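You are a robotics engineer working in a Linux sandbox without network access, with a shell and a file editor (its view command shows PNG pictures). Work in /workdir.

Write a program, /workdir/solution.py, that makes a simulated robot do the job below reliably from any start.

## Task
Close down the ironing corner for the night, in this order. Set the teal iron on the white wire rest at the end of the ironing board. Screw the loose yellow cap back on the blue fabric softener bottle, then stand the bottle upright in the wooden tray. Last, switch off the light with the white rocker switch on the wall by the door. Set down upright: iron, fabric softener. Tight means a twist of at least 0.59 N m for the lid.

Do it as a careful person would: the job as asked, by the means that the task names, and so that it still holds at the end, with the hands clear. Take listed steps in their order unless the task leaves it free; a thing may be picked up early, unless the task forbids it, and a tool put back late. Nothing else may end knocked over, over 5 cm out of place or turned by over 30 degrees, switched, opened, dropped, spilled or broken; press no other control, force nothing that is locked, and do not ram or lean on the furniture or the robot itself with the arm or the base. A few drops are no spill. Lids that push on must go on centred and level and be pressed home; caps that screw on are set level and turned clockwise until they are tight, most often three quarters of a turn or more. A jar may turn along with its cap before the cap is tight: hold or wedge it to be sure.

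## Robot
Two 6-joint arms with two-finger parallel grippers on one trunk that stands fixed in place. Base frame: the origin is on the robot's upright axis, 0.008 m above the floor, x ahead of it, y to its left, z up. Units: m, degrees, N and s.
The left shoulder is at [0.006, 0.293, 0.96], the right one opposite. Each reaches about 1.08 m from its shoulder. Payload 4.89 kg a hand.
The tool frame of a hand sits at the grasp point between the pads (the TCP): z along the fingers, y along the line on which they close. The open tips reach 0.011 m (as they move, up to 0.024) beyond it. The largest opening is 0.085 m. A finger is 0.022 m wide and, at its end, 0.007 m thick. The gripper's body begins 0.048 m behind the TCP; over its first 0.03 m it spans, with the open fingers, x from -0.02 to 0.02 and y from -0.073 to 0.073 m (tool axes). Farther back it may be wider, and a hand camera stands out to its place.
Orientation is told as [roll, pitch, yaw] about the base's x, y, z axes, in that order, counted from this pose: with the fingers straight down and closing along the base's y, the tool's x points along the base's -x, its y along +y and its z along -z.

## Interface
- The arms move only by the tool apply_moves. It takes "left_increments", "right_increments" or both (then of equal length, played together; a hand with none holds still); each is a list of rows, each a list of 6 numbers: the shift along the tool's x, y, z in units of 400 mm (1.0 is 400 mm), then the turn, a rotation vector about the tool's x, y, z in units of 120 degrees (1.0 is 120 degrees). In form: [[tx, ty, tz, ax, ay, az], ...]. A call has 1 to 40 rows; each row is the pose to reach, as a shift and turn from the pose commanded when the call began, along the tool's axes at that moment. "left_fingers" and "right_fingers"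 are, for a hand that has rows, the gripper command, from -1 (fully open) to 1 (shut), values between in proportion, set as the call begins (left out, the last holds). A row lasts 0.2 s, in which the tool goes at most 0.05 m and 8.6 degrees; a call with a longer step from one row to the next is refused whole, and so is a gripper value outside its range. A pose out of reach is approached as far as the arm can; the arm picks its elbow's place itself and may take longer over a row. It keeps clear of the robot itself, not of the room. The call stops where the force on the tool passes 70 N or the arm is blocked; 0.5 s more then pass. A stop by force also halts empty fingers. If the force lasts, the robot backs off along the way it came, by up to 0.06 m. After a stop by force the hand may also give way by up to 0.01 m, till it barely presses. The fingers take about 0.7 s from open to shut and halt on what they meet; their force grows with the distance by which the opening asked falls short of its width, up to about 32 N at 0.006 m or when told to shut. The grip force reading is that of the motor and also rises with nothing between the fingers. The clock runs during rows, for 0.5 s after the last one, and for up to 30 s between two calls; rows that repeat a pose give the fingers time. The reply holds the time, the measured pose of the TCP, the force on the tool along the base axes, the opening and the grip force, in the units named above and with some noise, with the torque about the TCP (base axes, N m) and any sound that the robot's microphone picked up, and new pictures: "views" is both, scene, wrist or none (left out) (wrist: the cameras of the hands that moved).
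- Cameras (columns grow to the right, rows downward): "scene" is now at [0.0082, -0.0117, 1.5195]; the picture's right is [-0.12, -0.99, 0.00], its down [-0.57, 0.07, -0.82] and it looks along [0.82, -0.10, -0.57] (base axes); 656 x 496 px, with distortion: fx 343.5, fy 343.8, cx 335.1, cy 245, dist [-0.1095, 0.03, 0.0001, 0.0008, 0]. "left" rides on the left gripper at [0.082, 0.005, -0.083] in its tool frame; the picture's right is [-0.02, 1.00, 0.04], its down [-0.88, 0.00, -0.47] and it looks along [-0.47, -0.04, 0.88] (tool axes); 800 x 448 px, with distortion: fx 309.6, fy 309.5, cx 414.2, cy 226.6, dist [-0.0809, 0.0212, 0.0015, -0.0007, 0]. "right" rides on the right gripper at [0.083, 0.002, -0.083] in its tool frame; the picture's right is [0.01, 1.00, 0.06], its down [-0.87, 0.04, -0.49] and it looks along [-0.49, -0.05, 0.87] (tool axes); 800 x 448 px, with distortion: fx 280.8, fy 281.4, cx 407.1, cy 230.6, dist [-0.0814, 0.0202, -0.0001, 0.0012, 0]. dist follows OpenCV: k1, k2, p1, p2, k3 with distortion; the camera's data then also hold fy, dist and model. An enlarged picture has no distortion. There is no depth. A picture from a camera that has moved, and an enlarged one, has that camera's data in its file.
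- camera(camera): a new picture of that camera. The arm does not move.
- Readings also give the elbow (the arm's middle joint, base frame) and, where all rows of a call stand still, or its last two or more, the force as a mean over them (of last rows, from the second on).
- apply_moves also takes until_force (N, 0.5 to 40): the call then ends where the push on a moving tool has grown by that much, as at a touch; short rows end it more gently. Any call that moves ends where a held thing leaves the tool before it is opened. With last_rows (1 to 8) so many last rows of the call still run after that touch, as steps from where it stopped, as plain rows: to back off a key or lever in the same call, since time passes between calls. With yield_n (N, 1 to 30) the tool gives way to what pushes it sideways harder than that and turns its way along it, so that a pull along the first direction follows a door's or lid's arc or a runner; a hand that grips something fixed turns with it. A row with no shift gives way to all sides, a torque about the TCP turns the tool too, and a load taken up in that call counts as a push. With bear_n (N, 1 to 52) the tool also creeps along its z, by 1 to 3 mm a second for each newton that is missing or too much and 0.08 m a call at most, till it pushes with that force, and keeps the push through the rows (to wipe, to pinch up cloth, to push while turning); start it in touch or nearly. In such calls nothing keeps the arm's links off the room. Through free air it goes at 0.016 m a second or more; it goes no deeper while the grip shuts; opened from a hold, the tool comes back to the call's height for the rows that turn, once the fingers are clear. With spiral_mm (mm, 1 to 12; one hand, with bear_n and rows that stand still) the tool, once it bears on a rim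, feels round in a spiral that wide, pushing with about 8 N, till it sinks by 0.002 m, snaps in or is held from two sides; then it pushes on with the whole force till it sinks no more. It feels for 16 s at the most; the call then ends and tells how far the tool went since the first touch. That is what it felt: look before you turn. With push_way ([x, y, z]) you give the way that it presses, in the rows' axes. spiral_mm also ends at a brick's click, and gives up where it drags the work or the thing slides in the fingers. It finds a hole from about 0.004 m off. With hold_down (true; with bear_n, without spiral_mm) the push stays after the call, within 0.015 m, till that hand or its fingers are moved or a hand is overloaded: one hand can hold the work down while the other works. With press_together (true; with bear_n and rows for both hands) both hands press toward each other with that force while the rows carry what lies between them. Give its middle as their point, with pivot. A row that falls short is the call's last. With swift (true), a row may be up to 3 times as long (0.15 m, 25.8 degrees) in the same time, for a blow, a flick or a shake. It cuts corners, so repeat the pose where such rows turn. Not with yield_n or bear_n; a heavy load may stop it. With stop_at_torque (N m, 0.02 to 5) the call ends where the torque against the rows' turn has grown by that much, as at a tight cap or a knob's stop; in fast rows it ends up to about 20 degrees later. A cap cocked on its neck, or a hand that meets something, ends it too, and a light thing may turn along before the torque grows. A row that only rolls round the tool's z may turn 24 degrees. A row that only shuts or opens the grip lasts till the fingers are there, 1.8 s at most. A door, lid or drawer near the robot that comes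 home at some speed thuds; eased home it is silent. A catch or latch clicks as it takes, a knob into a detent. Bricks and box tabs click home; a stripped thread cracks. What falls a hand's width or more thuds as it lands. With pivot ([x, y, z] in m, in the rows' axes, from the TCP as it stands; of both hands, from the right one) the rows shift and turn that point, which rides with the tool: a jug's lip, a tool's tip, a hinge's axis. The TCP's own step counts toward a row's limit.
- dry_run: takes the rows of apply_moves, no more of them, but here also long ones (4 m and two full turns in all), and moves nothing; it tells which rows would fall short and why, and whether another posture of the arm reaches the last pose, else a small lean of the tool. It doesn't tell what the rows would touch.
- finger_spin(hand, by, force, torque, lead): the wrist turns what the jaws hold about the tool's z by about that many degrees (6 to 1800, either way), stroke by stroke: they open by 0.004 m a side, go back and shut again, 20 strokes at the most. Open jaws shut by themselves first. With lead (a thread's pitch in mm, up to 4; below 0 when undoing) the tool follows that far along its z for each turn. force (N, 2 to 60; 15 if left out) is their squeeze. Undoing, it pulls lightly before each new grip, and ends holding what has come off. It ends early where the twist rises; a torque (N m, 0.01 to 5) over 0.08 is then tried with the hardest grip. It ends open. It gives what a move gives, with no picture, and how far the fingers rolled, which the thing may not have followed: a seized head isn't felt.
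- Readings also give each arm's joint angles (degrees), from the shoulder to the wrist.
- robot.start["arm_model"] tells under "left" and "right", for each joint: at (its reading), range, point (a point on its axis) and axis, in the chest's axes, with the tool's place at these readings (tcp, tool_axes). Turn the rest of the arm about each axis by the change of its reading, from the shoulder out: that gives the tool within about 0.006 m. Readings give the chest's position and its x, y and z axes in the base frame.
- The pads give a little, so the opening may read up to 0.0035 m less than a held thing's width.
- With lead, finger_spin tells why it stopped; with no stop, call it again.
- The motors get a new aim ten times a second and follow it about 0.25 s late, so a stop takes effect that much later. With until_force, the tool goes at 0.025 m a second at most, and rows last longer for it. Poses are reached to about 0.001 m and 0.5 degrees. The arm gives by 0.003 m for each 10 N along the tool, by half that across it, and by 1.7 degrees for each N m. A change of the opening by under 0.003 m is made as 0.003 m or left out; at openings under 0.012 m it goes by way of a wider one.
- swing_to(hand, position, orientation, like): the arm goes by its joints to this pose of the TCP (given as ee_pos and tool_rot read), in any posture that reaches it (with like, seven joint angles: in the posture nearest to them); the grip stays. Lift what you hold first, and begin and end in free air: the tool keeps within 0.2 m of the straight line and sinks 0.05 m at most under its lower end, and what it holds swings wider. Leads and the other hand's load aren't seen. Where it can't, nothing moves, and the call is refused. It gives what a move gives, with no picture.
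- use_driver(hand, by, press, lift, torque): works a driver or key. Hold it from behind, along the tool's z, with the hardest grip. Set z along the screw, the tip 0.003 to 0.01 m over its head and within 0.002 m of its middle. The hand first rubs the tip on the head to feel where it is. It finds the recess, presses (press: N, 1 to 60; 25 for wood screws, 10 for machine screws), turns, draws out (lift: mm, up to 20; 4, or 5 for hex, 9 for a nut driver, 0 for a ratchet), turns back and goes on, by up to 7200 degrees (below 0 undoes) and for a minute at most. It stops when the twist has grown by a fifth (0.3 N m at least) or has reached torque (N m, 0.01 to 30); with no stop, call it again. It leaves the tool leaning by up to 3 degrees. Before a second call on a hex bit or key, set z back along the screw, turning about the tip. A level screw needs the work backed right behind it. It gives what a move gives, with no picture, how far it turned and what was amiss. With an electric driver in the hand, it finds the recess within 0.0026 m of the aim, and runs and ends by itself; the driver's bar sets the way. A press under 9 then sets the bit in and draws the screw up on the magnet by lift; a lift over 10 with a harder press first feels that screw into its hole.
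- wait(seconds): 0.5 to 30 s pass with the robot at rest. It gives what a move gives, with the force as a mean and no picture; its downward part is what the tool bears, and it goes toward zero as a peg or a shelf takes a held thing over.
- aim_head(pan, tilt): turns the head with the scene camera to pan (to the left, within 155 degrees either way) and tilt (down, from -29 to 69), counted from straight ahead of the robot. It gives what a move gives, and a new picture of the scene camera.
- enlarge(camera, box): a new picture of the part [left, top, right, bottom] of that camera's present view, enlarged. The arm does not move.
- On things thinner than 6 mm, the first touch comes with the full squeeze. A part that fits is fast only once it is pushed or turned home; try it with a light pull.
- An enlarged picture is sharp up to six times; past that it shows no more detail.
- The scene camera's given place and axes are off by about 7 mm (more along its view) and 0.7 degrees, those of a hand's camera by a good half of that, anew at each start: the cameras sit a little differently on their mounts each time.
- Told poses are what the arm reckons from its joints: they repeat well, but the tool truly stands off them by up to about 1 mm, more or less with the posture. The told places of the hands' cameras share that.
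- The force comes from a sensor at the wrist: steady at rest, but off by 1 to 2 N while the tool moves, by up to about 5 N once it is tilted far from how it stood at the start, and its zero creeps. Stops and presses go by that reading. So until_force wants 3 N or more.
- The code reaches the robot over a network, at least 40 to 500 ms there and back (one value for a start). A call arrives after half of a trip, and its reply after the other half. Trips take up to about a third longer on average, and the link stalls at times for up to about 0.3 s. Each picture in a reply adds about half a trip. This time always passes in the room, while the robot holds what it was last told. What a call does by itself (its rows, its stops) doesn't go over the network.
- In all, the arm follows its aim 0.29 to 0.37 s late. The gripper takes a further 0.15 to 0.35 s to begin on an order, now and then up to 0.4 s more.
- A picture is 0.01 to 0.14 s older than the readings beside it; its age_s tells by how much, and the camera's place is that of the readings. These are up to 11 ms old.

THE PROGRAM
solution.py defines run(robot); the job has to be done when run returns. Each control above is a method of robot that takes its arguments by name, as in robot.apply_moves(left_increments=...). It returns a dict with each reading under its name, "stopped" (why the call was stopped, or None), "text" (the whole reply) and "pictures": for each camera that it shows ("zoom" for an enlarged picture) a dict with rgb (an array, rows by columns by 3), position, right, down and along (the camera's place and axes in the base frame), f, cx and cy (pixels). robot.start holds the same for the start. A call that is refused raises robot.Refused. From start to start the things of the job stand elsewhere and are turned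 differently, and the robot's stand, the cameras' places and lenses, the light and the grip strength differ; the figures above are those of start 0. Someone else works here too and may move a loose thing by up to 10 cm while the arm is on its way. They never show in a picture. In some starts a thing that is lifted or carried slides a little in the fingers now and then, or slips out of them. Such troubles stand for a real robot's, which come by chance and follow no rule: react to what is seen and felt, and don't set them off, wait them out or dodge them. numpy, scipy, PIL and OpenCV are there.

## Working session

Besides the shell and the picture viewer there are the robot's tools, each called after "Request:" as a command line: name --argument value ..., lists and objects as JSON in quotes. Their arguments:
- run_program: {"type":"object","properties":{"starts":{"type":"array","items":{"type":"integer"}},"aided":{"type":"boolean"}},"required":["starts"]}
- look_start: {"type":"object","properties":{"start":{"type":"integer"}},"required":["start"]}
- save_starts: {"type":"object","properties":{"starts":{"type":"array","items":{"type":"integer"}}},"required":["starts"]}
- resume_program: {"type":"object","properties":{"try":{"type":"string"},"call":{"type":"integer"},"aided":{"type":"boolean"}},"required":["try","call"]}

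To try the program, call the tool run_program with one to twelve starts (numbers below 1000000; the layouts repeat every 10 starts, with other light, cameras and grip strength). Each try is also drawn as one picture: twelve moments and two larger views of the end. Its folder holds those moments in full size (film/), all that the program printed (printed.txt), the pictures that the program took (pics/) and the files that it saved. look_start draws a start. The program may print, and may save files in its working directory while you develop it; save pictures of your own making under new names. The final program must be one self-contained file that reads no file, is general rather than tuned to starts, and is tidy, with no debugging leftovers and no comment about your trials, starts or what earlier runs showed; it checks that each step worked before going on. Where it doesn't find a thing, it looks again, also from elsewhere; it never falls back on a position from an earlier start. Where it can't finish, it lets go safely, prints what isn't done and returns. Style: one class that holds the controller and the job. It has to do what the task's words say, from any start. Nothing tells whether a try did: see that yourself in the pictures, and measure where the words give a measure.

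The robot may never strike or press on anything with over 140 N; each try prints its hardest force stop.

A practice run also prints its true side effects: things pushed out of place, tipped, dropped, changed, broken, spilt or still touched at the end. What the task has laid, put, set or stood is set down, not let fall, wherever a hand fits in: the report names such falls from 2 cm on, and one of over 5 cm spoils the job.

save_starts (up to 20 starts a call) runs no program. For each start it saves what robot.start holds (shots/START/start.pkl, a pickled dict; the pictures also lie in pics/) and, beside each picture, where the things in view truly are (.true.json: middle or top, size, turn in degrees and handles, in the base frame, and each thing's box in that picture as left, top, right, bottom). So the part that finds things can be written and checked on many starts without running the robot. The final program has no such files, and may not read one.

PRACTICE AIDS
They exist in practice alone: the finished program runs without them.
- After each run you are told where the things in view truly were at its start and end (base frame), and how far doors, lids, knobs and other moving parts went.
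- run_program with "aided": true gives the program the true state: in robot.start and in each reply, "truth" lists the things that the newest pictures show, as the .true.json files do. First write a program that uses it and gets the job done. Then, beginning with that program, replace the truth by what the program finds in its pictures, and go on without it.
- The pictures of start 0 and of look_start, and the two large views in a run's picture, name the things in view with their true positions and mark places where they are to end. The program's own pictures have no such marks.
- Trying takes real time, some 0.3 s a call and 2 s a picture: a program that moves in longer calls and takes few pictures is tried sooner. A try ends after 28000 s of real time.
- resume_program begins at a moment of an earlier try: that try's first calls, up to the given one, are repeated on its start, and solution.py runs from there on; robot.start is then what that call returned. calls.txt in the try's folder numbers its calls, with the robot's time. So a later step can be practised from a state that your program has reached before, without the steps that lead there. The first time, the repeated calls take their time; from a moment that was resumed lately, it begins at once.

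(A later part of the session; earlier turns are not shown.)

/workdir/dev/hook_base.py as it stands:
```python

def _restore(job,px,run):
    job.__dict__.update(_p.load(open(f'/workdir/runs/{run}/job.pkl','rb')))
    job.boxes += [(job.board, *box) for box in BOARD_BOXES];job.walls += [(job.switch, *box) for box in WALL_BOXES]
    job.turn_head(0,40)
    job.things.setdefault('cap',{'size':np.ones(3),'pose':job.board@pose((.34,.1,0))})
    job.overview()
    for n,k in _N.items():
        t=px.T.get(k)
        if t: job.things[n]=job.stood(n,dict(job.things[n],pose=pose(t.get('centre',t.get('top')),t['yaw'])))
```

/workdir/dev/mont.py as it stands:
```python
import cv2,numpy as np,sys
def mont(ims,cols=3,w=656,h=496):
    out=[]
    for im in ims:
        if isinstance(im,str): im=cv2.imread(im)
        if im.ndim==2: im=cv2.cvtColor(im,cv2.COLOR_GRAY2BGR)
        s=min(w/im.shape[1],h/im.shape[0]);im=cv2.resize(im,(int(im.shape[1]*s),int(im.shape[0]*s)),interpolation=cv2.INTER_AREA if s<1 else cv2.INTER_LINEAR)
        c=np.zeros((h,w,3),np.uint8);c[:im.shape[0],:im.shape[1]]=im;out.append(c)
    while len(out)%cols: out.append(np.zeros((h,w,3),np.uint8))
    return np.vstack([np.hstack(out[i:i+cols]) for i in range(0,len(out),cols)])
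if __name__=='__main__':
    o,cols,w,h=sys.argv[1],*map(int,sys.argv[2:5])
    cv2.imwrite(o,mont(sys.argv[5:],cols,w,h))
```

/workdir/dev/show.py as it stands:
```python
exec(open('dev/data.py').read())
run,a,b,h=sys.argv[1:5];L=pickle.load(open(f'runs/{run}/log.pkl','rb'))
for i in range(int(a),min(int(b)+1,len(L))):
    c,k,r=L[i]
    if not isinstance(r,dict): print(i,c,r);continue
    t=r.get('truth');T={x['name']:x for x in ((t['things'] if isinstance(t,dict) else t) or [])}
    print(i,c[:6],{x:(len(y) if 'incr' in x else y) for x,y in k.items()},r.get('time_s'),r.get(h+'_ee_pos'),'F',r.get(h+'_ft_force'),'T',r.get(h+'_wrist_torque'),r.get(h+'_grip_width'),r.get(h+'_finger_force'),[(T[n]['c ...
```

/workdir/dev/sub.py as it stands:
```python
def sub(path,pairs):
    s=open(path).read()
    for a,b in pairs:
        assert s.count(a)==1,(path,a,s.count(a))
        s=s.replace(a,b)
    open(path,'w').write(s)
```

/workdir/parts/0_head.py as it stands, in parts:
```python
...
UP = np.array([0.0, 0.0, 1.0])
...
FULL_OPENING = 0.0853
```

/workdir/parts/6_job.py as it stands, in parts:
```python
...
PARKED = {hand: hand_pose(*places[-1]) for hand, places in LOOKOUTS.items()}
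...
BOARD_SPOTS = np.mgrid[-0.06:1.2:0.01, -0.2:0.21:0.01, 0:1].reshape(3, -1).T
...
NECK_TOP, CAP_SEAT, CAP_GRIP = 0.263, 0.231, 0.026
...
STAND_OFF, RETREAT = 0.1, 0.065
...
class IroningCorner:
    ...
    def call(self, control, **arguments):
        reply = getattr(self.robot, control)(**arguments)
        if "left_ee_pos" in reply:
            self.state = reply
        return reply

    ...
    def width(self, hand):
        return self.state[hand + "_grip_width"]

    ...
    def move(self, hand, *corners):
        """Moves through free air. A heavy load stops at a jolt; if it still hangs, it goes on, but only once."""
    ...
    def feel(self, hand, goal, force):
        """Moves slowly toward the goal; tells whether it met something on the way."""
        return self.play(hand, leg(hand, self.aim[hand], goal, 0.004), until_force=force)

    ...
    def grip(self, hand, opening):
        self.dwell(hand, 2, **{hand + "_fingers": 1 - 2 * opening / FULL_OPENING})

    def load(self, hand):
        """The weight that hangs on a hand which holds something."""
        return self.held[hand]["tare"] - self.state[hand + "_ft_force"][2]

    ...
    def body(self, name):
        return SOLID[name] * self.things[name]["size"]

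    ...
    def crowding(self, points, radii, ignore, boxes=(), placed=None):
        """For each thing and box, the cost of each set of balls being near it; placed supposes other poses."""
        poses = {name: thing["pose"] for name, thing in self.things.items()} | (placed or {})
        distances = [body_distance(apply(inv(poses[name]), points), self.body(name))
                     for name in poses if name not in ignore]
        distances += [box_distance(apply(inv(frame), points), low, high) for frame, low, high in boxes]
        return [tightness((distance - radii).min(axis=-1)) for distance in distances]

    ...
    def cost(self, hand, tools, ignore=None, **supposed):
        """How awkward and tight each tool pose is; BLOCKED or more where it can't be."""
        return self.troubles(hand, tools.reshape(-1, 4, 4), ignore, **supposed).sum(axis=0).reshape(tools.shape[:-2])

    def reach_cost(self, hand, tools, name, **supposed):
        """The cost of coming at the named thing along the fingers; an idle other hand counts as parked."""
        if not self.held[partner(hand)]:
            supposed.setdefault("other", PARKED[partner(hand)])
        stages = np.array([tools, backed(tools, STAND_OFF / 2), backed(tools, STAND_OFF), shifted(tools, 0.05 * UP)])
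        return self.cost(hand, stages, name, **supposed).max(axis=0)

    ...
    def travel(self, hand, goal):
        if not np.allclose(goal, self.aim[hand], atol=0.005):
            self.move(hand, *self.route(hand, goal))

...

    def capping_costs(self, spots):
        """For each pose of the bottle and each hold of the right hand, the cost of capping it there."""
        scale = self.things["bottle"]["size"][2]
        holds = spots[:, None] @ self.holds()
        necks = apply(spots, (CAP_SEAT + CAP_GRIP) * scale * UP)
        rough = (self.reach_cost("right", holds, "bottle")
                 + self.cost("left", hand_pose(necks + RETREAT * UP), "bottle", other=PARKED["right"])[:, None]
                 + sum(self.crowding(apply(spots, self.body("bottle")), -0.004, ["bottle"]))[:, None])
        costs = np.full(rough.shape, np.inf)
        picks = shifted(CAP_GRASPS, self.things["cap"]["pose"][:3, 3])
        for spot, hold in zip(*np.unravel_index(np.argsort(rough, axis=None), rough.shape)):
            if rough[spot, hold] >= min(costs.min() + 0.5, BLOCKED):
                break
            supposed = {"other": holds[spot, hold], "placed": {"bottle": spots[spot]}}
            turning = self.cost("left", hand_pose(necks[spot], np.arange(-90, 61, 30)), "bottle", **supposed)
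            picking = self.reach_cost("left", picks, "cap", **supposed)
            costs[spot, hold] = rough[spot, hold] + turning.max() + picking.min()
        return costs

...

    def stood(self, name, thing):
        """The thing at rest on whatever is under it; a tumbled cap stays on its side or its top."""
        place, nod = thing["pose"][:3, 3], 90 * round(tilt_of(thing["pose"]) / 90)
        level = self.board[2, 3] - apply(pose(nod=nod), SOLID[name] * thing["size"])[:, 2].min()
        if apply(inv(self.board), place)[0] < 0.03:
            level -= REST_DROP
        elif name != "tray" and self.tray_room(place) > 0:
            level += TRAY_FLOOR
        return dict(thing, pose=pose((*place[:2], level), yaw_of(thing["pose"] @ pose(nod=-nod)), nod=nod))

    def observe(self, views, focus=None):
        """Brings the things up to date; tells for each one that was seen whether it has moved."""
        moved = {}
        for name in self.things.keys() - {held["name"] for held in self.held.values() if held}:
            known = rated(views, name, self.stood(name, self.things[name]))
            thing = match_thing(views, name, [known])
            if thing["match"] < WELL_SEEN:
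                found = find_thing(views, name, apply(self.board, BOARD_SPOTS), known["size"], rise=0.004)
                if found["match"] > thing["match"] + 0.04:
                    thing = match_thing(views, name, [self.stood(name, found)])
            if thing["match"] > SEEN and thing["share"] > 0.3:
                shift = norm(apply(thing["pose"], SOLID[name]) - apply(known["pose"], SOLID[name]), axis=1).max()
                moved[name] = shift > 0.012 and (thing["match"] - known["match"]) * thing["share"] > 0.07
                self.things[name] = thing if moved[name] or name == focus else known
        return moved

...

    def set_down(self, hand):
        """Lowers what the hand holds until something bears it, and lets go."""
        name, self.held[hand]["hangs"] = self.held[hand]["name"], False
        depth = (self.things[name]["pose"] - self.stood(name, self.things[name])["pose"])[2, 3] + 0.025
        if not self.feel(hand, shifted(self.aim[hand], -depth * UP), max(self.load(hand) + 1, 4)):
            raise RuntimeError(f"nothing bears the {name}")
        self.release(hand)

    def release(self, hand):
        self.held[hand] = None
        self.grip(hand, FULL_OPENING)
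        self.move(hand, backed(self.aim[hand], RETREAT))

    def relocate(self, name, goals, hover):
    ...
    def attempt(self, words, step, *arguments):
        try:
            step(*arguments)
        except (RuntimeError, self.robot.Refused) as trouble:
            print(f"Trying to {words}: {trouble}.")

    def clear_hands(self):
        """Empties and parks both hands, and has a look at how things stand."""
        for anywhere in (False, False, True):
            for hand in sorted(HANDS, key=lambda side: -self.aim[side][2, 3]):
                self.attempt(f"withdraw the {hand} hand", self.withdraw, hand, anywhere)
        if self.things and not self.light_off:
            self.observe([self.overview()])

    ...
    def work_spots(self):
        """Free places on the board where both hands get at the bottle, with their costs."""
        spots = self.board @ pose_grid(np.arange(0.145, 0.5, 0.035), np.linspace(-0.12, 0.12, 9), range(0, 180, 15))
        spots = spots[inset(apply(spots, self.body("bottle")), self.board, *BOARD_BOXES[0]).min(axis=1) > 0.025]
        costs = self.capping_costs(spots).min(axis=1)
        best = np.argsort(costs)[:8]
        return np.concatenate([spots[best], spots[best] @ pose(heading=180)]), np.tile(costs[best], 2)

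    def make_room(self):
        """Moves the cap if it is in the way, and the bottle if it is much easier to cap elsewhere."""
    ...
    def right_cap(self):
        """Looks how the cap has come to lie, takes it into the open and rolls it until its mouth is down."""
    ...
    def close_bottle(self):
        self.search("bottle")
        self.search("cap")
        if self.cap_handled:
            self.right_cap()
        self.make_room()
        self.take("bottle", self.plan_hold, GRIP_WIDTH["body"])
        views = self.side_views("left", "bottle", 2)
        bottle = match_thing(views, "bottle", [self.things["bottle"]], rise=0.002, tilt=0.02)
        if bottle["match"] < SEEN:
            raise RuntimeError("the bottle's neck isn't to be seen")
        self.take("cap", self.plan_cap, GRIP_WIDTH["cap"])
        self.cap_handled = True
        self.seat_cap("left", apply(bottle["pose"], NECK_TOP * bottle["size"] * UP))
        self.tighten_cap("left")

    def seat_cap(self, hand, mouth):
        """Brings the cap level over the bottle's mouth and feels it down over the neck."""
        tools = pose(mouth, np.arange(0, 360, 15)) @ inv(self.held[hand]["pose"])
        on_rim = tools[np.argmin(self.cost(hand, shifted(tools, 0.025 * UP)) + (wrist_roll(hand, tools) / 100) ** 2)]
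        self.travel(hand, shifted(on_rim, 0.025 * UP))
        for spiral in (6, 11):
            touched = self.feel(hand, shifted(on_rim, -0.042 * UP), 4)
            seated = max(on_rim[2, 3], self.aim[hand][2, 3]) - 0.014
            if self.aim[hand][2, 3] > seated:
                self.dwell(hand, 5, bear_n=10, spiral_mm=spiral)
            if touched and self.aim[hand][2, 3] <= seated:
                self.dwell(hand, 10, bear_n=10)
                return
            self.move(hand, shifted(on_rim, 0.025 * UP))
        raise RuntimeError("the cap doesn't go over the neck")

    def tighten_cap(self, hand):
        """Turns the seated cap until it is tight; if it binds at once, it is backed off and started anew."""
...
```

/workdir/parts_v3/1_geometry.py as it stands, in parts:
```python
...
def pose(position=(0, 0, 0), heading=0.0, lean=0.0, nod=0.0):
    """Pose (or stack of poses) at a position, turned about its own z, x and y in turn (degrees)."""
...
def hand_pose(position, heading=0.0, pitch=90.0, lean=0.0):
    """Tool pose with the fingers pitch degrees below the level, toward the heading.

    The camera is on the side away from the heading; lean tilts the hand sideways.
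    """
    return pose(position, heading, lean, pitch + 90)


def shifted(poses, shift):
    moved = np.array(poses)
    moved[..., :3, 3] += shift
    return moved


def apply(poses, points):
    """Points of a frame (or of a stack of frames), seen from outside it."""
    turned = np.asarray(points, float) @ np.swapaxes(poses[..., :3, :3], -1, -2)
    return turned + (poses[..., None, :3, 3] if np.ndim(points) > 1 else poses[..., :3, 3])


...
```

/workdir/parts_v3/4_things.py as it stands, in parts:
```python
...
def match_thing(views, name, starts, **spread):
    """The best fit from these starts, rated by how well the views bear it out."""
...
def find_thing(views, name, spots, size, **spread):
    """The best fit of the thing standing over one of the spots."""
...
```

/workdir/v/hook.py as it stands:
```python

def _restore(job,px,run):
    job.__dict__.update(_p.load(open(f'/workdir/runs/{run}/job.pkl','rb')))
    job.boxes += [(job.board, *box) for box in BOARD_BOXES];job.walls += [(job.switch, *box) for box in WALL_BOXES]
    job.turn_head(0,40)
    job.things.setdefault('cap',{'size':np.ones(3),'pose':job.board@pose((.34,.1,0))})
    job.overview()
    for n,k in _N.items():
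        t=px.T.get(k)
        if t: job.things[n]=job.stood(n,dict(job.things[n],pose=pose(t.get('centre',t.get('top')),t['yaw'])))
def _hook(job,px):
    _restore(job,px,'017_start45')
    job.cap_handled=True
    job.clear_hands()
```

```bash
cd /workdir && cat > v/e.py <<'E'
import sys,re;sys.path.insert(0,'dev')
s=open('parts/6_job.py').read()
a=s.index('    def set_down');b=s.index('    def release')
s=s[:a]+'''    def set_down(self, hand):
        """Lowers what the hand holds until something bears it, and lets go; an unexpected touch is tried again."""
        name, self.held[hand]["hangs"] = self.held[hand]["name"], False
        height = (self.aim[hand] - self.things[name]["pose"] + self.stood(name, self.things[name])["pose"])[2, 3]
        lowest = shifted(self.aim[hand], (height - 0.025 - self.aim[hand][2, 3]) * UP)
        while self.feel(hand, lowest, max(self.load(hand) + 1, 4)):
            if abs(self.aim[hand][2, 3] - height) < 0.004:
                self.release(hand)
                return
            height = self.aim[hand][2, 3]
        raise RuntimeError(f"nothing bears the {name}")

'''+s[b:]
open('parts/6_job.py','w').write(s)
E
python3 v/e.py; cat dev/hook_base.py > v/hook.py && cat >> v/hook.py <<'E'
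def _hook(job,px):
    _restore(job,px,'017_start45')
    h='left';b=job.things['bottle']
    job.held['right']={"name":"bottle","pose":inv(job.aim['right'])@b['pose'],"width":job.width('right'),"from":job.aim['right'],"tare":0,"hangs":False}
    rel=inv(job.aim[h])@job.things['cap']['pose']
    job.grip(h,FULL_OPENING);job.move(h,job.aim[h]@pose((0.006,0,-0.003),nod=5));job.grip(h,0)
    job.held[h]={"name":"cap","pose":rel,"width":job.width(h),"from":job.aim[h],"tare":0,"hangs":False}
    job.cap_handled=True
    def f():
        job.seat_cap(h,apply(b['pose'],NECK_TOP*b['size']*UP));job.tighten_cap(h)
    job.attempt('x',f);job.clear_hands()
    if job.cap_tight: job.run=lambda:0
E
dev/build.sh v/hook.py
```

```text
1332 solution.py
```

Request:
resume_program --try "017_start45" --call 160 --aided true

```text
start 45: the program ran to its end; ended at 703 s after 196 calls; force stops 0; side effects: none; picture: runs/027_start45/film.png
truly, at the start (base frame, m): iron middle [0.583, -0.01, 0.95], turned -36.0 degrees; ironing board iron rest top [0.482, -0.126, 0.856], turned 43.0 degrees; fabric softener middle [0.799, -0.041, 1.006], turned 38.0 degrees; guest amenity tray top [0.961, 0.38, 0.881], turned -21.0 degrees; laundry light switch middle [0.667, -0.36, 1.196], turned to 12.0 degrees (shut -12.0, open 12.0)
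truly, at the end (base frame, m): iron middle [0.473, -0.129, 0.932], turned -47.0 degrees; fabric softener middle [0.964, 0.382, 1.012], turned -19.0 degrees; guest amenity tray top [0.961, 0.38, 0.881], turned -21.0 degrees; laundry light switch middle [0.667, -0.36, 1.195], turned to -12.0 degrees (shut -12.0, open 12.0)
truly, parts that move: laundry light switch turns from -12 (shut) to 12 (open) degrees: 12 at the start, -12 to 12 on the way, -12 at the end; iron heat dial turns from 0 (shut) to 270 (open) degrees: 0 at the start, 0 to 0 on the way, 0 at the end
Trying to x: the cap doesn't go over the neck.
The ironing corner is closed down.
cpu 15 calls 196 pictures 48
```

```bash
cd /workdir && cat $(ls -d runs/*_start45 | tail -1)/debug.txt | cut -c1-260 | head -50
```

```text
   # 3 279.1 left {'left_fingers': -1.0} [0.6616, 0.1793, 0.9023] F [0.1, 0.3, 0.2] w 0.0852  
   # 5 282.8 left {'left_fingers': 1.0} [0.6555, 0.1809, 0.9057] F [0.4, 0.0, -0.1] w 0.0492  
 > seat_cap ['left'] call 5
      TRUE lid [0.662, 0.18, 0.893] -> [0.662, 0.178, 1.182] yaw 43.0 43.0 tilt 0
      TRUE lid [0.662, 0.178, 1.182] -> [0.525, 0.049, 1.182] yaw 43.0 30.0 tilt 5
      TRUE lid [0.526, 0.049, 1.179] -> [0.525, 0.05, 1.157] yaw 30.0 30.0 tilt 5
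   # 9 295.6 left {'until_force': 4} [0.5185, 0.0532, 1.1698] F [0.5, -0.5, 0.4] w 0.0492 stopped in row 9 (left hand): the force on the tool changed by as much as was asked; the commanded pose now li 
      TRUE lid [0.526, 0.05, 1.157] -> [0.526, 0.056, 1.157] yaw 30.0 30.0 tilt 4
   # 11 314.3 left {'bear_n': 10, 'spiral_mm': 6} [0.5197, 0.0592, 1.1696] F [-2.1, -4.6, 8.6] w 0.0492  {'the left tool went since the first touch': [0.0002, 0.006, 0.0]}
      TRUE lid [0.526, 0.057, 1.157] -> [0.527, 0.051, 1.176] yaw 30.0 30.0 tilt 4
      TRUE lid [0.527, 0.051, 1.176] -> [0.527, 0.052, 1.157] yaw 30.0 30.0 tilt 4
   # 14 319.3 left {'until_force': 4} [0.5201, 0.0553, 1.1697] F [-0.1, 0.3, 0.3] w 0.0492 stopped in row 9 (left hand): the force on the tool changed by as much as was asked; the commanded pose now li 
      TRUE lid [0.527, 0.051, 1.157] -> [0.527, 0.056, 1.157] yaw 30.0 30.0 tilt 4
   # 16 337.9 left {'bear_n': 10, 'spiral_mm': 11} [0.5203, 0.0595, 1.1699] F [-1.9, -7.0, 7.3] w 0.0492  {'the left tool went since the first touch': [0.0004, 0.0053, 0.0004]}
      TRUE lid [0.527, 0.056, 1.157] -> [0.526, 0.052, 1.174] yaw 30.0 30.0 tilt 4
Trying to x: the cap doesn't go over the neck.
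 > lift ['left'] call 18
      TRUE lid [0.526, 0.052, 1.174] -> [0.526, 0.053, 1.194] yaw 30.0 30.0 tilt 4
      TRUE lid [0.526, 0.053, 1.194] -> [0.703, 0.119, 1.062] yaw 30.0 39.0 tilt 2
      TRUE lid [0.703, 0.119, 1.062] -> [0.661, 0.184, 0.929] yaw 39.0 39.0 tilt 2
 > set_down ['left'] call 21
      TRUE lid [0.661, 0.184, 0.929] -> [0.661, 0.184, 0.893] yaw 39.0 39.0 tilt 2
   # 22 353.0 left {'until_force': 4} [0.656, 0.185, 0.9061] F [0.4, -0.1, 1.4] w 0.0492 stopped in row 12 (left hand): the force on the tool changed by as much as was asked; the commanded pose now l 
   # 24 356.3 left {'left_fingers': -1.0} [0.6561, 0.185, 0.9061] F [0.5, 0.2, -0.3] w 0.0852  
   # 28 366.2 right {'right_fingers': -1.0} [0.503, 0.0479, 1.0218] F [2.6, -1.9, 3.7] w 0.0852  
      #33 b c i t iron [0.  0.  1.9] 0d m0.88 | bottle [ 0.  -2.   0.9] 0d m0.92 | tray [0.  0.  0.9] 0d m0.95 | cap [-7.7  1.4  0.9] 0d m0.75
 > close_bottle [] call 33
      #34 b c i t iron [0.  0.  1.9] 0d m0.88 | bottle [ 0.  -2.   0.9] 0d m0.92 | tray [0.  0.  0.9] 0d m0.95 | cap [-7.7  1.4  0.9] 0d m0.75
      #35 b c i t iron [0.  0.  1.9] 0d m0.88 | bottle [ 0.  -2.   0.9] 0d m0.92 | tray [0.  0.  0.9] 0d m0.95 | cap [-7.7  1.4  0.9] 0d m0.75
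 > right_cap [] call 35
 > side_views ['left', 'cap'] call 35
 > take ['cap'] call 50
      plan cap left grasp [-45.   0. 175.] goal [ 0.46 -0.08  0.  ] 0 3.9s
      #57 b c i t iron [0.  0.  1.9] 0d m0.88 | bottle [ 0.  -2.   0.9] 0d m0.92 | tray [0.  0.  0.9] 0d m0.95 | cap [-1.1 -0.4  0.9] 0d m0.96
   # 58 425.8 left {'until_force': 6} [0.6552, 0.1848, 0.96] F [0.0, -0.2, -0.3] w 0.0852  
      #61 b c i t iron [0.  0.  1.9] 0d m0.88 | bottle [ 0.  -2.   0.9] 0d m0.92 | tray [0.  0.  0.9] 0d m0.84 | cap [-1.1 -0.4  0.9] 0d m0.96
   # 62 431.6 left {'until_force': 6} [0.6596, 0.1848, 0.9051] F [-0.4, 0.2, -0.9] w 0.0852  
      #65 b c i iron [0.  0.  1.9] 0d m0.88 | bottle [ 0.  -2.   0.9] 0d m0.92 | tray [0.  0.  0.9] 0d m0.84 | cap [-1.1 -0.4  0.9] 0d m0.95
   # 66 435.7 left {'left_fingers': 1.0} [0.6595, 0.1848, 0.9053] F [-0.5, 0.1, -0.5] w 0.0496  
 > lift ['left'] call 66
      TRUE lid [0.662, 0.185, 0.893] -> [0.661, 0.185, 0.912] yaw 42.0 42.0 tilt 0
      TRUE lid [0.661, 0.185, 0.912] -> [0.663, 0.185, 0.939] yaw 42.0 46.0 tilt 1
      TRUE lid [0.663, 0.185, 0.939] -> [0.873, 0.129, 0.939] yaw 46.0 46.0 tilt 1
      TRUE lid [0.873, 0.129, 0.939] -> [0.873, 0.129, 0.912] yaw 46.0 46.0 tilt 1
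      #73 b i t iron [0.  0.  1.9] 0d m0.88 | bottle [ 0.  -2.   0.9] 0d m0.93 | tray [0.  0.  0.9] 0d m0.92 | cap [-0.9 -0.2  2.9] 0d m0.95
 > set_down ['left'] call 73
      TRUE lid [0.873, 0.129, 0.912] -> [0.873, 0.129, 0.893] yaw 46.0 46.0 tilt 1
   # 74 448.1 left {'until_force': 4} [0.8711, 0.1286, 0.9057] F [-1.0, -0.2, 0.7] w 0.0488 stopped in row 8 (left hand): the force on the tool changed by as much as was asked; the commanded pose now li 
   # 76 450.9 left {'left_fingers': -1.0} [0.8711, 0.1286, 0.9057] F [-0.4, -0.4, -0.2] w 0.0852  
      #80 b c i t iron [0.  0.  1.9] 0d m0.88 | bottle [ 0.  -2.   0.9] 0d m0.93 | tray [0.  0.  0.9] 0d m0.90 | cap [-0.5 -0.3  0.9] 0d m0.96
```

```bash
cd /workdir && cat > v/e.py <<'E'
import sys,re;sys.path.insert(0,'dev')
from sub import sub
sub('parts/6_job.py',[
('''    def stood(self, name, thing):''','''    def over_bottle(self, thing):
        return norm((thing["pose"] - self.things["bottle"]["pose"])[:2, 3]) < 0.025

    def supports(self, name):
        """The spots on which the thing may stand."""
        neck = self.things["bottle"]["pose"][:3, 3] + np.linspace(CAP_SEAT * UP, NECK_TOP * UP, 7 * (name == "cap"))
        return np.concatenate([apply(self.board, BOARD_SPOTS), neck])

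    def stood(self, name, thing):'''),
('''        if apply(inv(self.board), place)[0] < 0.03:
''','''        if name == "cap" and self.over_bottle(thing):
            level = np.clip(place[2], level + CAP_SEAT, level + NECK_TOP)
        elif apply(inv(self.board), place)[0] < 0.03:
'''),
('find_thing(views, name, apply(self.board, BOARD_SPOTS), known','find_thing(views, name, self.supports(name), known'),
('''        if self.cap_handled:
            self.right_cap()
        self.make_room()
''','''        if not self.over_bottle(self.things["cap"]):
            if self.cap_handled:
                self.right_cap()
            self.make_room()
'''),
('''        self.travel(hand, shifted(on_rim, 0.025 * UP))
        for spiral''','''        if not self.over_bottle(self.things["cap"]):
            self.travel(hand, shifted(on_rim, 0.025 * UP))
        for spiral'''),
])
E
python3 v/e.py; cat dev/hook_base.py > v/hook.py && cat >> v/hook.py <<'E'
def _hook(job,px):
    _restore(job,px,'017_start45')
    h='left';b=job.things['bottle']
    job.held['right']={"name":"bottle","pose":inv(job.aim['right'])@b['pose'],"width":job.width('right'),"from":job.aim['right'],"tare":0,"hangs":False}
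    rel=inv(job.aim[h])@job.things['cap']['pose']
    job.held[h]={"name":"cap","pose":rel,"width":job.width(h),"from":job.aim[h],"tare":0,"hangs":False}
    job.cap_handled=True
    feel=job.feel
    def drop(*a):
        job.feel=feel
        for c in (-0.3,1): job.call('apply_moves',left_increments=[[0]*6]*2,left_fingers=c)
        return feel(*a)
    job.feel=drop
    def f():
        job.seat_cap(h,apply(b['pose'],NECK_TOP*b['size']*UP)+[0.003,0,0]);job.tighten_cap(h)
    job.attempt('x',f);job.clear_hands()
    job.attempt('y',job.close_bottle);job.clear_hands()
    if job.cap_tight: job.run=lambda:0
E
dev/build.sh v/hook.py
```

```text
1350 solution.py
```

Request:
resume_program --try "017_start45" --call 160 --aided true

```text
start 45: the program ran to its end; ended at 346 s after 60 calls; force stops 0; side effects: none; picture: runs/028_start45/film.png
truly, at the start (base frame, m): iron middle [0.583, -0.01, 0.95], turned -36.0 degrees; ironing board iron rest top [0.482, -0.126, 0.856], turned 43.0 degrees; fabric softener middle [0.799, -0.041, 1.006], turned 38.0 degrees; guest amenity tray top [0.961, 0.38, 0.881], turned -21.0 degrees; laundry light switch middle [0.667, -0.36, 1.196], turned to 12.0 degrees (shut -12.0, open 12.0)
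truly, at the end (base frame, m): iron middle [0.473, -0.129, 0.932], turned -47.0 degrees; fabric softener middle [0.52, 0.054, 1.006], turned 26.0 degrees; guest amenity tray top [0.961, 0.38, 0.881], turned -21.0 degrees; laundry light switch middle [0.667, -0.36, 1.196], turned to 12.0 degrees (shut -12.0, open 12.0)
truly, parts that move: laundry light switch turns from -12 (shut) to 12 (open) degrees: 12 at the start, 12 to 12 on the way, 12 at the end; iron heat dial turns from 0 (shut) to 270 (open) degrees: 0 at the start, 0 to 0 on the way, 0 at the end
Trying to x: the cap slipped out of the fingers.
Trying to y: the hands don't both get at the bottle.
Trying to screw the cap on the bottle: the hands don't both get at the bottle.
Trying to screw the cap on the bottle: the hands don't both get at the bottle.
Trying to screw the cap on the bottle: the hands don't both get at the bottle.
Trying to screw the cap on the bottle: the hands don't both get at the bottle.
Trying to screw the cap on the bottle: the hands don't both get at the bottle.
Trying to screw the cap on the bottle: the hands don't both get at the bottle.
Trying to screw the cap on the bottle: the hands don't both get at the bottle.
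Trying to screw the cap on the bottle: the hands don't both get at the bottle.
Trying to screw the cap on the bottle: the hands don't both get at the bottle.
Not done: screw the cap on the bottle; stand the bottle in the tray; switch off the light.
cpu 5 calls 60 pictures 37
```

```bash
cd /workdir && cat $(ls -d runs/*_start45 | tail -1)/debug.txt | sed -E 's/iron \[[^|]*\| //; s/tray \[[^|]*\| //' | cut -c1-230 | head -60
```

```text
 > seat_cap ['left'] call 2
      TRUE lid [0.662, 0.18, 0.893] -> [0.662, 0.178, 1.183] yaw 43.0 43.0 tilt 0
      TRUE lid [0.662, 0.178, 1.183] -> [0.522, 0.053, 1.183] yaw 43.0 28.0 tilt 0
      TRUE lid [0.522, 0.053, 1.182] -> [0.521, 0.055, 1.126] yaw 28.0 19.0 tilt 0
   # 6 289.1 left {'left_fingers': -0.3} [0.5217, 0.0528, 1.1912] F [0.8, -0.9, -0.1] w 0.0552  
   # 7 290.9 left {'left_fingers': 1} [0.522, 0.0528, 1.1912] F [0.0, -0.6, -0.3] w 0.0  
   # 8 293.5 left {'until_force': 4} [0.522, 0.0523, 1.168] F [-0.3, -1.0, 0.7] w 0.0 stopped in row 9 (left hand): the force on the tool changed by as much as was asked; the commanded pose now li 
Trying to x: the cap slipped out of the fingers.
   # 10 296.9 left {'left_fingers': -1.0} [0.5221, 0.0523, 1.1682] F [-0.1, -0.3, -0.1] w 0.0852  
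   # 14 305.6 right {'right_fingers': -1.0} [0.5035, 0.0467, 1.0219] F [2.6, -2.3, 3.5] w 0.0852  
      #19 b c!MOVED i t bottle [ 0.  -0.   0.9] 0d m0.92 | cap [-41.3  -5.6  30.9] 0d m0.89
 > close_bottle [] call 19
      #20 b i t bottle [ 0.  -0.   0.9] 0d m0.92 | cap [-41.3  -5.6  30.9] 0d m0.89
      #21 b i t bottle [ 0.  -0.   0.9] 0d m0.92 | cap [-41.3  -5.6  30.9] 0d m0.89
 > side_views ['left', 'cap'] call 21
      #32 b c!MOVED i t bottle [ 0.  -0.   0.9] 0d m0.92 | cap [ 0.7 -0.7  0.5] 0d m0.96
 > take ['bottle'] call 32
Trying to y: the hands don't both get at the bottle.
      #33 b c i t bottle [ 0.  -0.   0.9] 0d m0.92 | cap [ 0.7 -0.7  0.5] 0d m0.98
 > close_bottle [] call 33
      #34 b c i t bottle [ 0.  -0.   0.9] 0d m0.92 | cap [ 0.7 -0.7  0.5] 0d m0.98
      #35 b c i t bottle [ 0.  -0.   0.9] 0d m0.92 | cap [ 0.7 -0.7  0.5] 0d m0.98
 > take ['bottle'] call 35
Trying to screw the cap on the bottle: the hands don't both get at the bottle.
      #36 b c i t bottle [ 0.  -0.   0.9] 0d m0.92 | cap [ 0.7 -0.7  0.5] 0d m0.98
 > close_bottle [] call 36
      #37 b c i t bottle [ 0.  -0.   0.9] 0d m0.92 | cap [ 0.7 -0.7  0.5] 0d m0.98
      #38 b c i t bottle [ 0.  -0.   0.9] 0d m0.92 | cap [ 0.7 -0.7  0.5] 0d m0.98
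 > take ['bottle'] call 38
Trying to screw the cap on the bottle: the hands don't both get at the bottle.
      #39 b c i t bottle [ 0.  -0.   0.9] 0d m0.92 | cap [ 0.7 -0.7  0.5] 0d m0.98
 > close_bottle [] call 39
      #40 b c i t bottle [ 0.  -0.   0.9] 0d m0.92 | cap [ 0.7 -0.7  0.5] 0d m0.98
      #41 b c i t bottle [ 0.  -0.   0.9] 0d m0.92 | cap [ 0.7 -0.7  0.5] 0d m0.98
 > take ['bottle'] call 41
Trying to screw the cap on the bottle: the hands don't both get at the bottle.
      #42 b c i t bottle [ 0.  -0.   0.9] 0d m0.92 | cap [ 0.7 -0.7  0.5] 0d m0.98
 > close_bottle [] call 42
      #43 b c i t bottle [ 0.  -0.   0.9] 0d m0.92 | cap [ 0.7 -0.7  0.5] 0d m0.98
      #44 b c i t bottle [ 0.  -0.   0.9] 0d m0.92 | cap [ 0.7 -0.7  0.5] 0d m0.98
 > take ['bottle'] call 44
Trying to screw the cap on the bottle: the hands don't both get at the bottle.
      #45 b c i t bottle [ 0.  -0.   0.9] 0d m0.92 | cap [ 0.7 -0.7  0.5] 0d m0.98
 > close_bottle [] call 45
      #46 b c i t bottle [ 0.  -0.   0.9] 0d m0.92 | cap [ 0.7 -0.7  0.5] 0d m0.98
      #47 b c i t bottle [ 0.  -0.   0.9] 0d m0.92 | cap [ 0.7 -0.7  0.5] 0d m0.98
 > take ['bottle'] call 47
Trying to screw the cap on the bottle: the hands don't both get at the bottle.
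      #48 b c i t bottle [ 0.  -0.   0.9] 0d m0.92 | cap [ 0.7 -0.7  0.5] 0d m0.98
 > close_bottle [] call 48
      #49 b c i t bottle [ 0.  -0.   0.9] 0d m0.92 | cap [ 0.7 -0.7  0.5] 0d m0.98
      #50 b c i t bottle [ 0.  -0.   0.9] 0d m0.92 | cap [ 0.7 -0.7  0.5] 0d m0.98
 > take ['bottle'] call 50
Trying to screw the cap on the bottle: the hands don't both get at the bottle.
      #51 b c i t bottle [ 0.  -0.   0.9] 0d m0.92 | cap [ 0.7 -0.7  0.5] 0d m0.98
 > close_bottle [] call 51
      #52 b c i t bottle [ 0.  -0.   0.9] 0d m0.92 | cap [ 0.7 -0.7  0.5] 0d m0.98
      #53 b c i t bottle [ 0.  -0.   0.9] 0d m0.92 | cap [ 0.7 -0.7  0.5] 0d m0.98
 > take ['bottle'] call 53
Trying to screw the cap on the bottle: the hands don't both get at the bottle.
```

```bash
cd /workdir && cat > v/e.py <<'E'
import sys,re;sys.path.insert(0,'dev')
from sub import sub
sub('parts/6_job.py',[
('''    def capping_costs(self, spots):''','''    def capping_costs(self, spots, dislikes=0.0):'''),
('''        rough = (self.reach_cost("right", holds, "bottle")
                 + self.cost("left", hand_pose(necks + RETREAT * UP), "bottle", other=PARKED["right"])[:, None]
                 + sum(self.crowding(apply(spots, self.body("bottle")), -0.004, ["bottle"]))[:, None])
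''','''        leaving = self.cost("left", hand_pose(necks + RETREAT * UP), "bottle", other=PARKED["right"])
        rough = self.reach_cost("right", holds, "bottle") + (leaving + dislikes)[:, None]
'''),
('''        costs = self.capping_costs(spots).min(axis=1)
''','''        crowded = sum(self.crowding(apply(spots, self.body("bottle")), -0.004, ["bottle"]))
        costs = self.capping_costs(spots, crowded).min(axis=1)
'''),
('''    def over_bottle(self, thing):
        return norm(''','''    def on_neck(self, name, thing):
        return name == "cap" and norm('''),
('if name == "cap" and self.over_bottle(thing):','if self.on_neck(name, thing):'),
('thing = match_thing(views, name, [known])','thing = match_thing(views, name, [known], rise=0.03 if self.on_neck(name, known) else 0)'),
])
s=open('parts/6_job.py').read().replace('self.over_bottle(self.things["cap"])','self.on_neck("cap", self.things["cap"])');open('parts/6_job.py','w').write(s)
E
python3 v/e.py; sed -i 's/    if job.cap_tight: job.run=lambda:0/    job.run=lambda:0/' v/hook.py; dev/build.sh v/hook.py
```

```text
1350 solution.py
```

Request:
resume_program --try "017_start45" --call 160 --aided true

```text
start 45: the program ran to its end; ended at 423 s after 81 calls; force stops 0; side effects: none; picture: runs/029_start45/film.png
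truly, at the start (base frame, m): iron middle [0.583, -0.01, 0.95], turned -36.0 degrees; ironing board iron rest top [0.482, -0.126, 0.856], turned 43.0 degrees; fabric softener middle [0.799, -0.041, 1.006], turned 38.0 degrees; guest amenity tray top [0.961, 0.38, 0.881], turned -21.0 degrees; laundry light switch middle [0.667, -0.36, 1.196], turned to 12.0 degrees (shut -12.0, open 12.0)
truly, at the end (base frame, m): iron middle [0.473, -0.129, 0.932], turned -47.0 degrees; fabric softener middle [0.52, 0.054, 1.006], turned 24.0 degrees; guest amenity tray top [0.961, 0.38, 0.881], turned -21.0 degrees; laundry light switch middle [0.667, -0.36, 1.196], turned to 12.0 degrees (shut -12.0, open 12.0)
truly, parts that move: laundry light switch turns from -12 (shut) to 12 (open) degrees: 12 at the start, 12 to 12 on the way, 12 at the end; iron heat dial turns from 0 (shut) to 270 (open) degrees: 0 at the start, 0 to 0 on the way, 0 at the end
Trying to x: the cap slipped out of the fingers.
Trying to y: the cap doesn't get tight.
cpu 3 calls 81 pictures 20
```

```bash
cd /workdir && cat $(ls -d runs/*_start45 | tail -1)/debug.txt | sed -E 's/iron \[[^|]*\| //; s/tray \[[^|]*\| //' | cut -c1-200 | head -50
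```

```text
 > seat_cap ['left'] call 2
      TRUE lid [0.662, 0.18, 0.893] -> [0.662, 0.178, 1.182] yaw 43.0 39.0 tilt 0
      TRUE lid [0.662, 0.178, 1.182] -> [0.522, 0.053, 1.182] yaw 39.0 26.0 tilt 0
      TRUE lid [0.522, 0.053, 1.182] -> [0.525, 0.051, 1.144] yaw 26.0 21.0 tilt 18
   # 6 289.2 left {'left_fingers': -0.3} [0.5217, 0.0526, 1.1912] F [0.4, -0.2, -0.2] w 0.0552  
      TRUE lid [0.525, 0.051, 1.144] -> [0.516, 0.057, 1.128] yaw 21.0 17.0 tilt 0
   # 7 291.0 left {'left_fingers': 1} [0.5219, 0.0526, 1.1912] F [0.4, -0.5, 0.0] w 0.0  
   # 8 293.5 left {'until_force': 4} [0.5219, 0.0526, 1.1703] F [0.2, -0.2, 0.6] w 0.0 stopped in row 9 (left hand): the force on the tool changed by as much as was asked; the commanded pose now li 
Trying to x: the cap slipped out of the fingers.
   # 10 296.7 left {'left_fingers': -1.0} [0.5223, 0.0526, 1.1702] F [-0.3, -0.4, -0.4] w 0.0852  
   # 14 305.1 right {'right_fingers': -1.0} [0.5038, 0.047, 1.0216] F [2.6, -2.0, 3.8] w 0.0852  
      #19 b c!MOVED i t bottle [ 0.  -0.   0.9] 0d m0.92 | cap [ 4.3  0.8 -2.1] 0d m0.96
 > close_bottle [] call 19
      #20 b c i t bottle [ 0.  -0.   0.9] 0d m0.92 | cap [ 4.3  0.8 -2.1] 0d m0.95
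      #21 b c i t bottle [ 0.  -0.   0.9] 0d m0.92 | cap [ 4.3  0.8 -2.1] 0d m0.95
 > take ['bottle'] call 21
      #28 b c t bottle [ 0.8 -0.3  0.9] -4d m0.95 | cap [ 4.3  0.8 -2.1] 0d m0.89
   # 29 330.7 right {'until_force': 6} [0.4563, 0.0278, 1.0404] F [2.0, -2.2, 4.0] w 0.0852  
      #32 b c t bottle [ 0.8 -0.3  0.9] -4d m0.97 | cap [ 4.3  0.8 -2.1] 0d m0.87
   # 33 336.6 right {'until_force': 6} [0.5047, 0.0474, 1.0221] F [2.1, -1.9, 3.9] w 0.0852  
      #36 b c t bottle [ 0.8 -0.3  0.9] -4d m0.86 | cap [ 4.3  0.8 -2.1] 0d m0.95
   # 37 341.4 right {'right_fingers': 1.0} [0.5047, 0.0474, 1.0221] F [2.5, -2.0, 3.9] w 0.0656  
 > side_views ['left', 'bottle'] call 37
 > take ['cap'] call 46
      #54 c t bottle [ 0.8 -0.3  0.9] -4d m0.86 | cap [-1.7 -0.4  2.2] 0d m0.97
   # 55 373.8 left {'until_force': 6} [0.5156, 0.0558, 1.1922] F [0.4, -0.1, -0.6] w 0.0852  
      #58 c t bottle [ 0.8 -0.3  0.9] -4d m0.86 | cap [-1.7 -0.4  2.2] 0d m0.98
   # 59 379.5 left {'until_force': 6} [0.5155, 0.0558, 1.1371] F [0.6, -0.6, -0.2] w 0.0852  
      #62 c t bottle [ 0.8 -0.3  0.9] -4d m0.86 | cap [-1.7 -0.4  2.2] 0d m0.95
   # 63 387.4 left {'left_fingers': 1.0} [0.5162, 0.055, 1.1375] F [3.0, -2.7, -1.1] w 0.0508  
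 > seat_cap ['left'] call 63
   # 64 389.0 left {'until_force': 4} [0.5156, 0.0546, 1.1368] F [0.6, -0.5, -0.9] w 0.0512 stopped in row 4 (left hand): the force on the tool changed by as much as was asked; the commanded pose now 
   # 66 393.0 left {'bear_n': 10} [0.516, 0.055, 1.1337] F [-0.5, 0.9, 9.0] w 0.0512  
 > tighten_cap ['left'] call 67
   # 68 396.5 left {'hand': 'left', 'by': 720, 'force': 15, 'torque': 0.8, 'lead': 3} [0.5161, 0.0548, 1.132] F [0.2, -0.2, -2.6] w 0.0512 the jaws are shut, and hold nothing {'fingers rolled': 0.0, '
   # 69 398.8 left {'hand': 'left', 'by': 720, 'force': 15, 'torque': 0.7, 'lead': 3} [0.5162, 0.0549, 1.1316] F [0.1, -0.5, -2.7] w 0.0512 the jaws are shut, and hold nothing {'fingers rolled': 0.0, 
   # 70 401.1 left {'hand': 'left', 'by': 720, 'force': 15, 'torque': 0.7, 'lead': 3} [0.5161, 0.0551, 1.131] F [1.0, -1.2, -1.0] w 0.0508 the jaws are shut, and hold nothing {'fingers rolled': 0.0, '
   # 72 404.2 left {'left_fingers': -1.0} [0.5161, 0.0548, 1.1311] F [0.3, -0.8, -0.9] w 0.0852  
Trying to y: the cap doesn't get tight.
   # 76 412.7 right {'right_fingers': -1.0} [0.5037, 0.0478, 1.0218] F [2.9, -2.1, 3.9] w 0.0852  
      #81 b c i t bottle [ 0.8 -0.3  0.9] -2d m0.93 | cap [-1.  -2.2 -3.1] 0d m0.88
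cpu 3 calls 81 pictures 20
```

```bash
cd /workdir && ls runs/029_start45/pics | grep png | tr '\n' ' '; python3 dev/show.py 029_start45 62 73 left lid "fabric softener" | cut -c1-300;  python3 dev/mont.py v/a.png 3 640 400 $(ls runs/029_start45/pics/*left.png | head -5) $(ls runs/029_start45/pics/*zoom.png | tail -1)
```

```text
193_scene.png 194_zoom.png 213_zoom.png 214_zoom.png 215_zoom.png 222_right.png 223_zoom.png 226_right.png 227_zoom.png 230_right.png 231_zoom.png 237_left.png 242_left.png 250_left.png 251_zoom.png 254_left.png 255_zoom.png 258_left.png 259_zoom.png 280_zoom.png 62 enlarg {'camera': 'scene', 'box': [158, 162, 456, 387]} None None F None T None None None [([0.517, 0.056, 1.127], 17.0, 0), ([0.52, 0.054, 1.006], 26.0, 0)]  
63 apply_ {'left_increments': 2, 'left_fingers': 1.0} 387.4 [0.5162, 0.055, 1.1375] F [3.0, -2.7, -1.1] T [-0.18, -0.35, 0.11] 0.0508 28.7 [([0.516, 0.057, 1.127], 17.0, 0), ([0.52, 0.054, 1.006], 25.0, 0)]  
64 apply_ {'left_increments': 18, 'until_force': 4} 389.0 [0.5156, 0.0546, 1.1368] F [0.6, -0.5, -0.9] T [0.05, 0.12, -0.5] 0.0512 27.9 [([0.516, 0.057, 1.127], 17.0, 0), ([0.52, 0.054, 1.006], 25.0, 0)] stopped in row 4 (left hand): the force on the tool changed  
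65 wait {'seconds': 0.5} 390.1 [0.5158, 0.0549, 1.1366] F [0.7, 0.4, -1.9] T [-0.02, -0.04, -0.1] 0.0512 28.8 [([0.516, 0.057, 1.127], 16.0, 0), ([0.52, 0.054, 1.006], 25.0, 0)]  
66 apply_ {'left_increments': 10, 'bear_n': 10} 393.0 [0.516, 0.055, 1.1337] F [-0.5, 0.9, 9.0] T [-0.14, 0.28, 0.15] 0.0512 28.6 [([0.516, 0.057, 1.127], 15.0, 0), ([0.52, 0.054, 1.006], 24.0, 0)]  
67 wait {'seconds': 0.5} 394.2 [0.5158, 0.055, 1.1327] F [-0.1, -0.1, 5.4] T [-0.06, 0.17, 0.25] 0.0512 29.0 [([0.516, 0.057, 1.128], 15.0, 0), ([0.52, 0.054, 1.006], 24.0, 0)]  
68 finger {'hand': 'left', 'by': 720, 'force': 15, 'torque': 0.8, 'lead': 3} 396.5 [0.5161, 0.0548, 1.132] F [0.2, -0.2, -2.6] T [-0.08, -0.19, -0.02] 0.0512 28.9 [([0.516, 0.057, 1.128], 15.0, 0), ([0.52, 0.054, 1.006], 24.0, 0)] the jaws are shut, and hold nothing 
69 finger {'hand': 'left', 'by': 720, 'force': 15, 'torque': 0.7, 'lead': 3} 398.8 [0.5162, 0.0549, 1.1316] F [0.1, -0.5, -2.7] T [0.1, 0.23, -0.03] 0.0512 28.6 [([0.516, 0.057, 1.128], 15.0, 0), ([0.52, 0.054, 1.006], 24.0, 0)] the jaws are shut, and hold nothing 
70 finger {'hand': 'left', 'by': 720, 'force': 15, 'torque': 0.7, 'lead': 3} 401.1 [0.5161, 0.0551, 1.131] F [1.0, -1.2, -1.0] T [0.09, 0.23, 0.33] 0.0508 28.6 [([0.516, 0.057, 1.128], 15.0, 0), ([0.52, 0.054, 1.006], 23.0, 0)] the jaws are shut, and hold nothing 
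71 wait {'seconds': 0.5} 402.3 [0.5161, 0.055, 1.1309] F [1.4, -1.6, -0.9] T [0.09, 0.3, 0.34] 0.0512 28.3 [([0.516, 0.057, 1.128], 15.0, 0), ([0.52, 0.054, 1.006], 23.0, 0)]  
72 apply_ {'left_increments': 2, 'left_fingers': -1.0} 404.2 [0.5161, 0.0548, 1.1311] F [0.3, -0.8, -0.9] T [0.12, 0.07, -0.01] 0.0852 0.1 [([0.517, 0.057, 1.128], 15.0, 0), ([0.52, 0.054, 1.006], 24.0, 0)]  
73 apply_ {'left_increments': 4} 405.8 [0.515, 0.0558, 1.1966] F [0.4, -0.2, -1.2] T [0.02, 0.09, -0.01] 0.0852 0.1 [([0.517, 0.057, 1.128], 15.0, 0), ([0.52, 0.054, 1.006], 24.0, 0)]  
```

View /workdir/v/a.png

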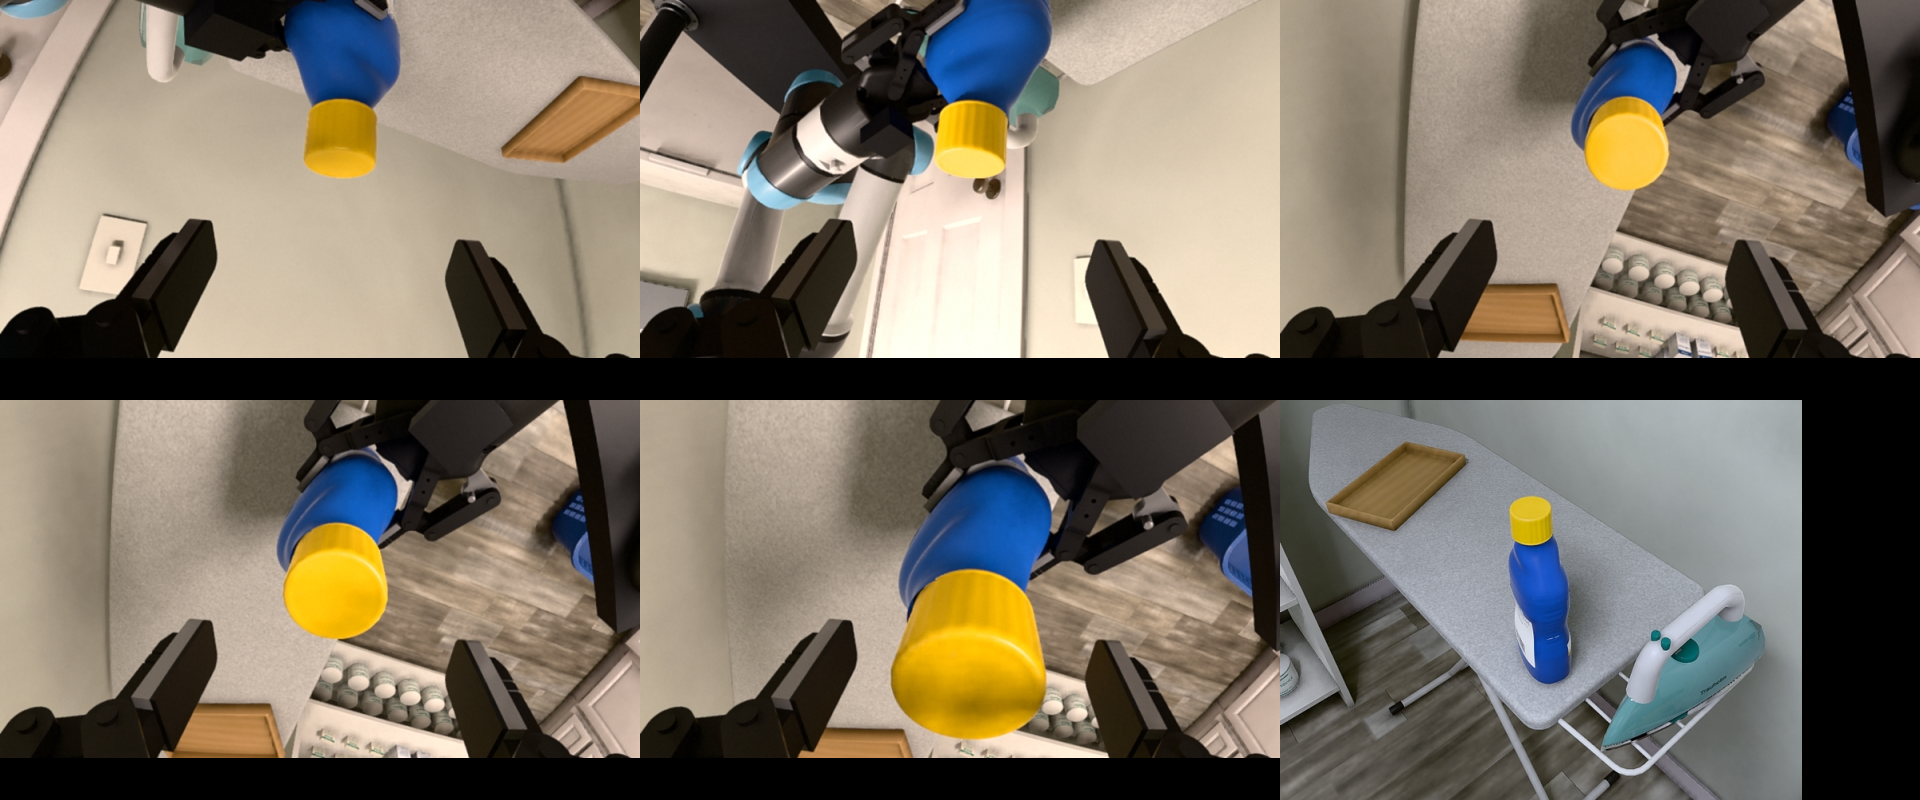

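```bash
cd /workdir && cat > v/e.py <<'E'
import sys,re;sys.path.insert(0,'dev')
from sub import sub
sub('parts/6_job.py',[
('''        if not self.on_neck("cap", self.things["cap"]):
            self.travel(hand, shifted(on_rim, 0.025 * UP))
''','''        self.travel(hand, shifted(on_rim, 0.025 * UP))
'''),
])
E
python3 v/e.py; dev/build.sh v/hook.py
```

```text
1349 solution.py
```

Request:
resume_program --try "017_start45" --call 160 --aided true

```text
start 45: the program ran to its end; ended at 441 s after 85 calls; force stops 0; side effects: fabric softener was let fall 3 cm into its place; picture: runs/030_start45/film.png
truly, at the start (base frame, m): iron middle [0.583, -0.01, 0.95], turned -36.0 degrees; ironing board iron rest top [0.482, -0.126, 0.856], turned 43.0 degrees; fabric softener middle [0.799, -0.041, 1.006], turned 38.0 degrees; guest amenity tray top [0.961, 0.38, 0.881], turned -21.0 degrees; laundry light switch middle [0.667, -0.36, 1.196], turned to 12.0 degrees (shut -12.0, open 12.0)
truly, at the end (base frame, m): iron middle [0.473, -0.129, 0.932], turned -47.0 degrees; fabric softener middle [0.525, 0.057, 1.006], turned 23.0 degrees; guest amenity tray top [0.961, 0.38, 0.881], turned -21.0 degrees; laundry light switch middle [0.667, -0.36, 1.196], turned to 12.0 degrees (shut -12.0, open 12.0)
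truly, parts that move: laundry light switch turns from -12 (shut) to 12 (open) degrees: 12 at the start, 12 to 12 on the way, 12 at the end; iron heat dial turns from 0 (shut) to 270 (open) degrees: 0 at the start, 0 to 0 on the way, 0 at the end
Trying to x: the cap slipped out of the fingers.
Trying to y: the left arm fell short.
cpu 5 calls 85 pictures 20
```

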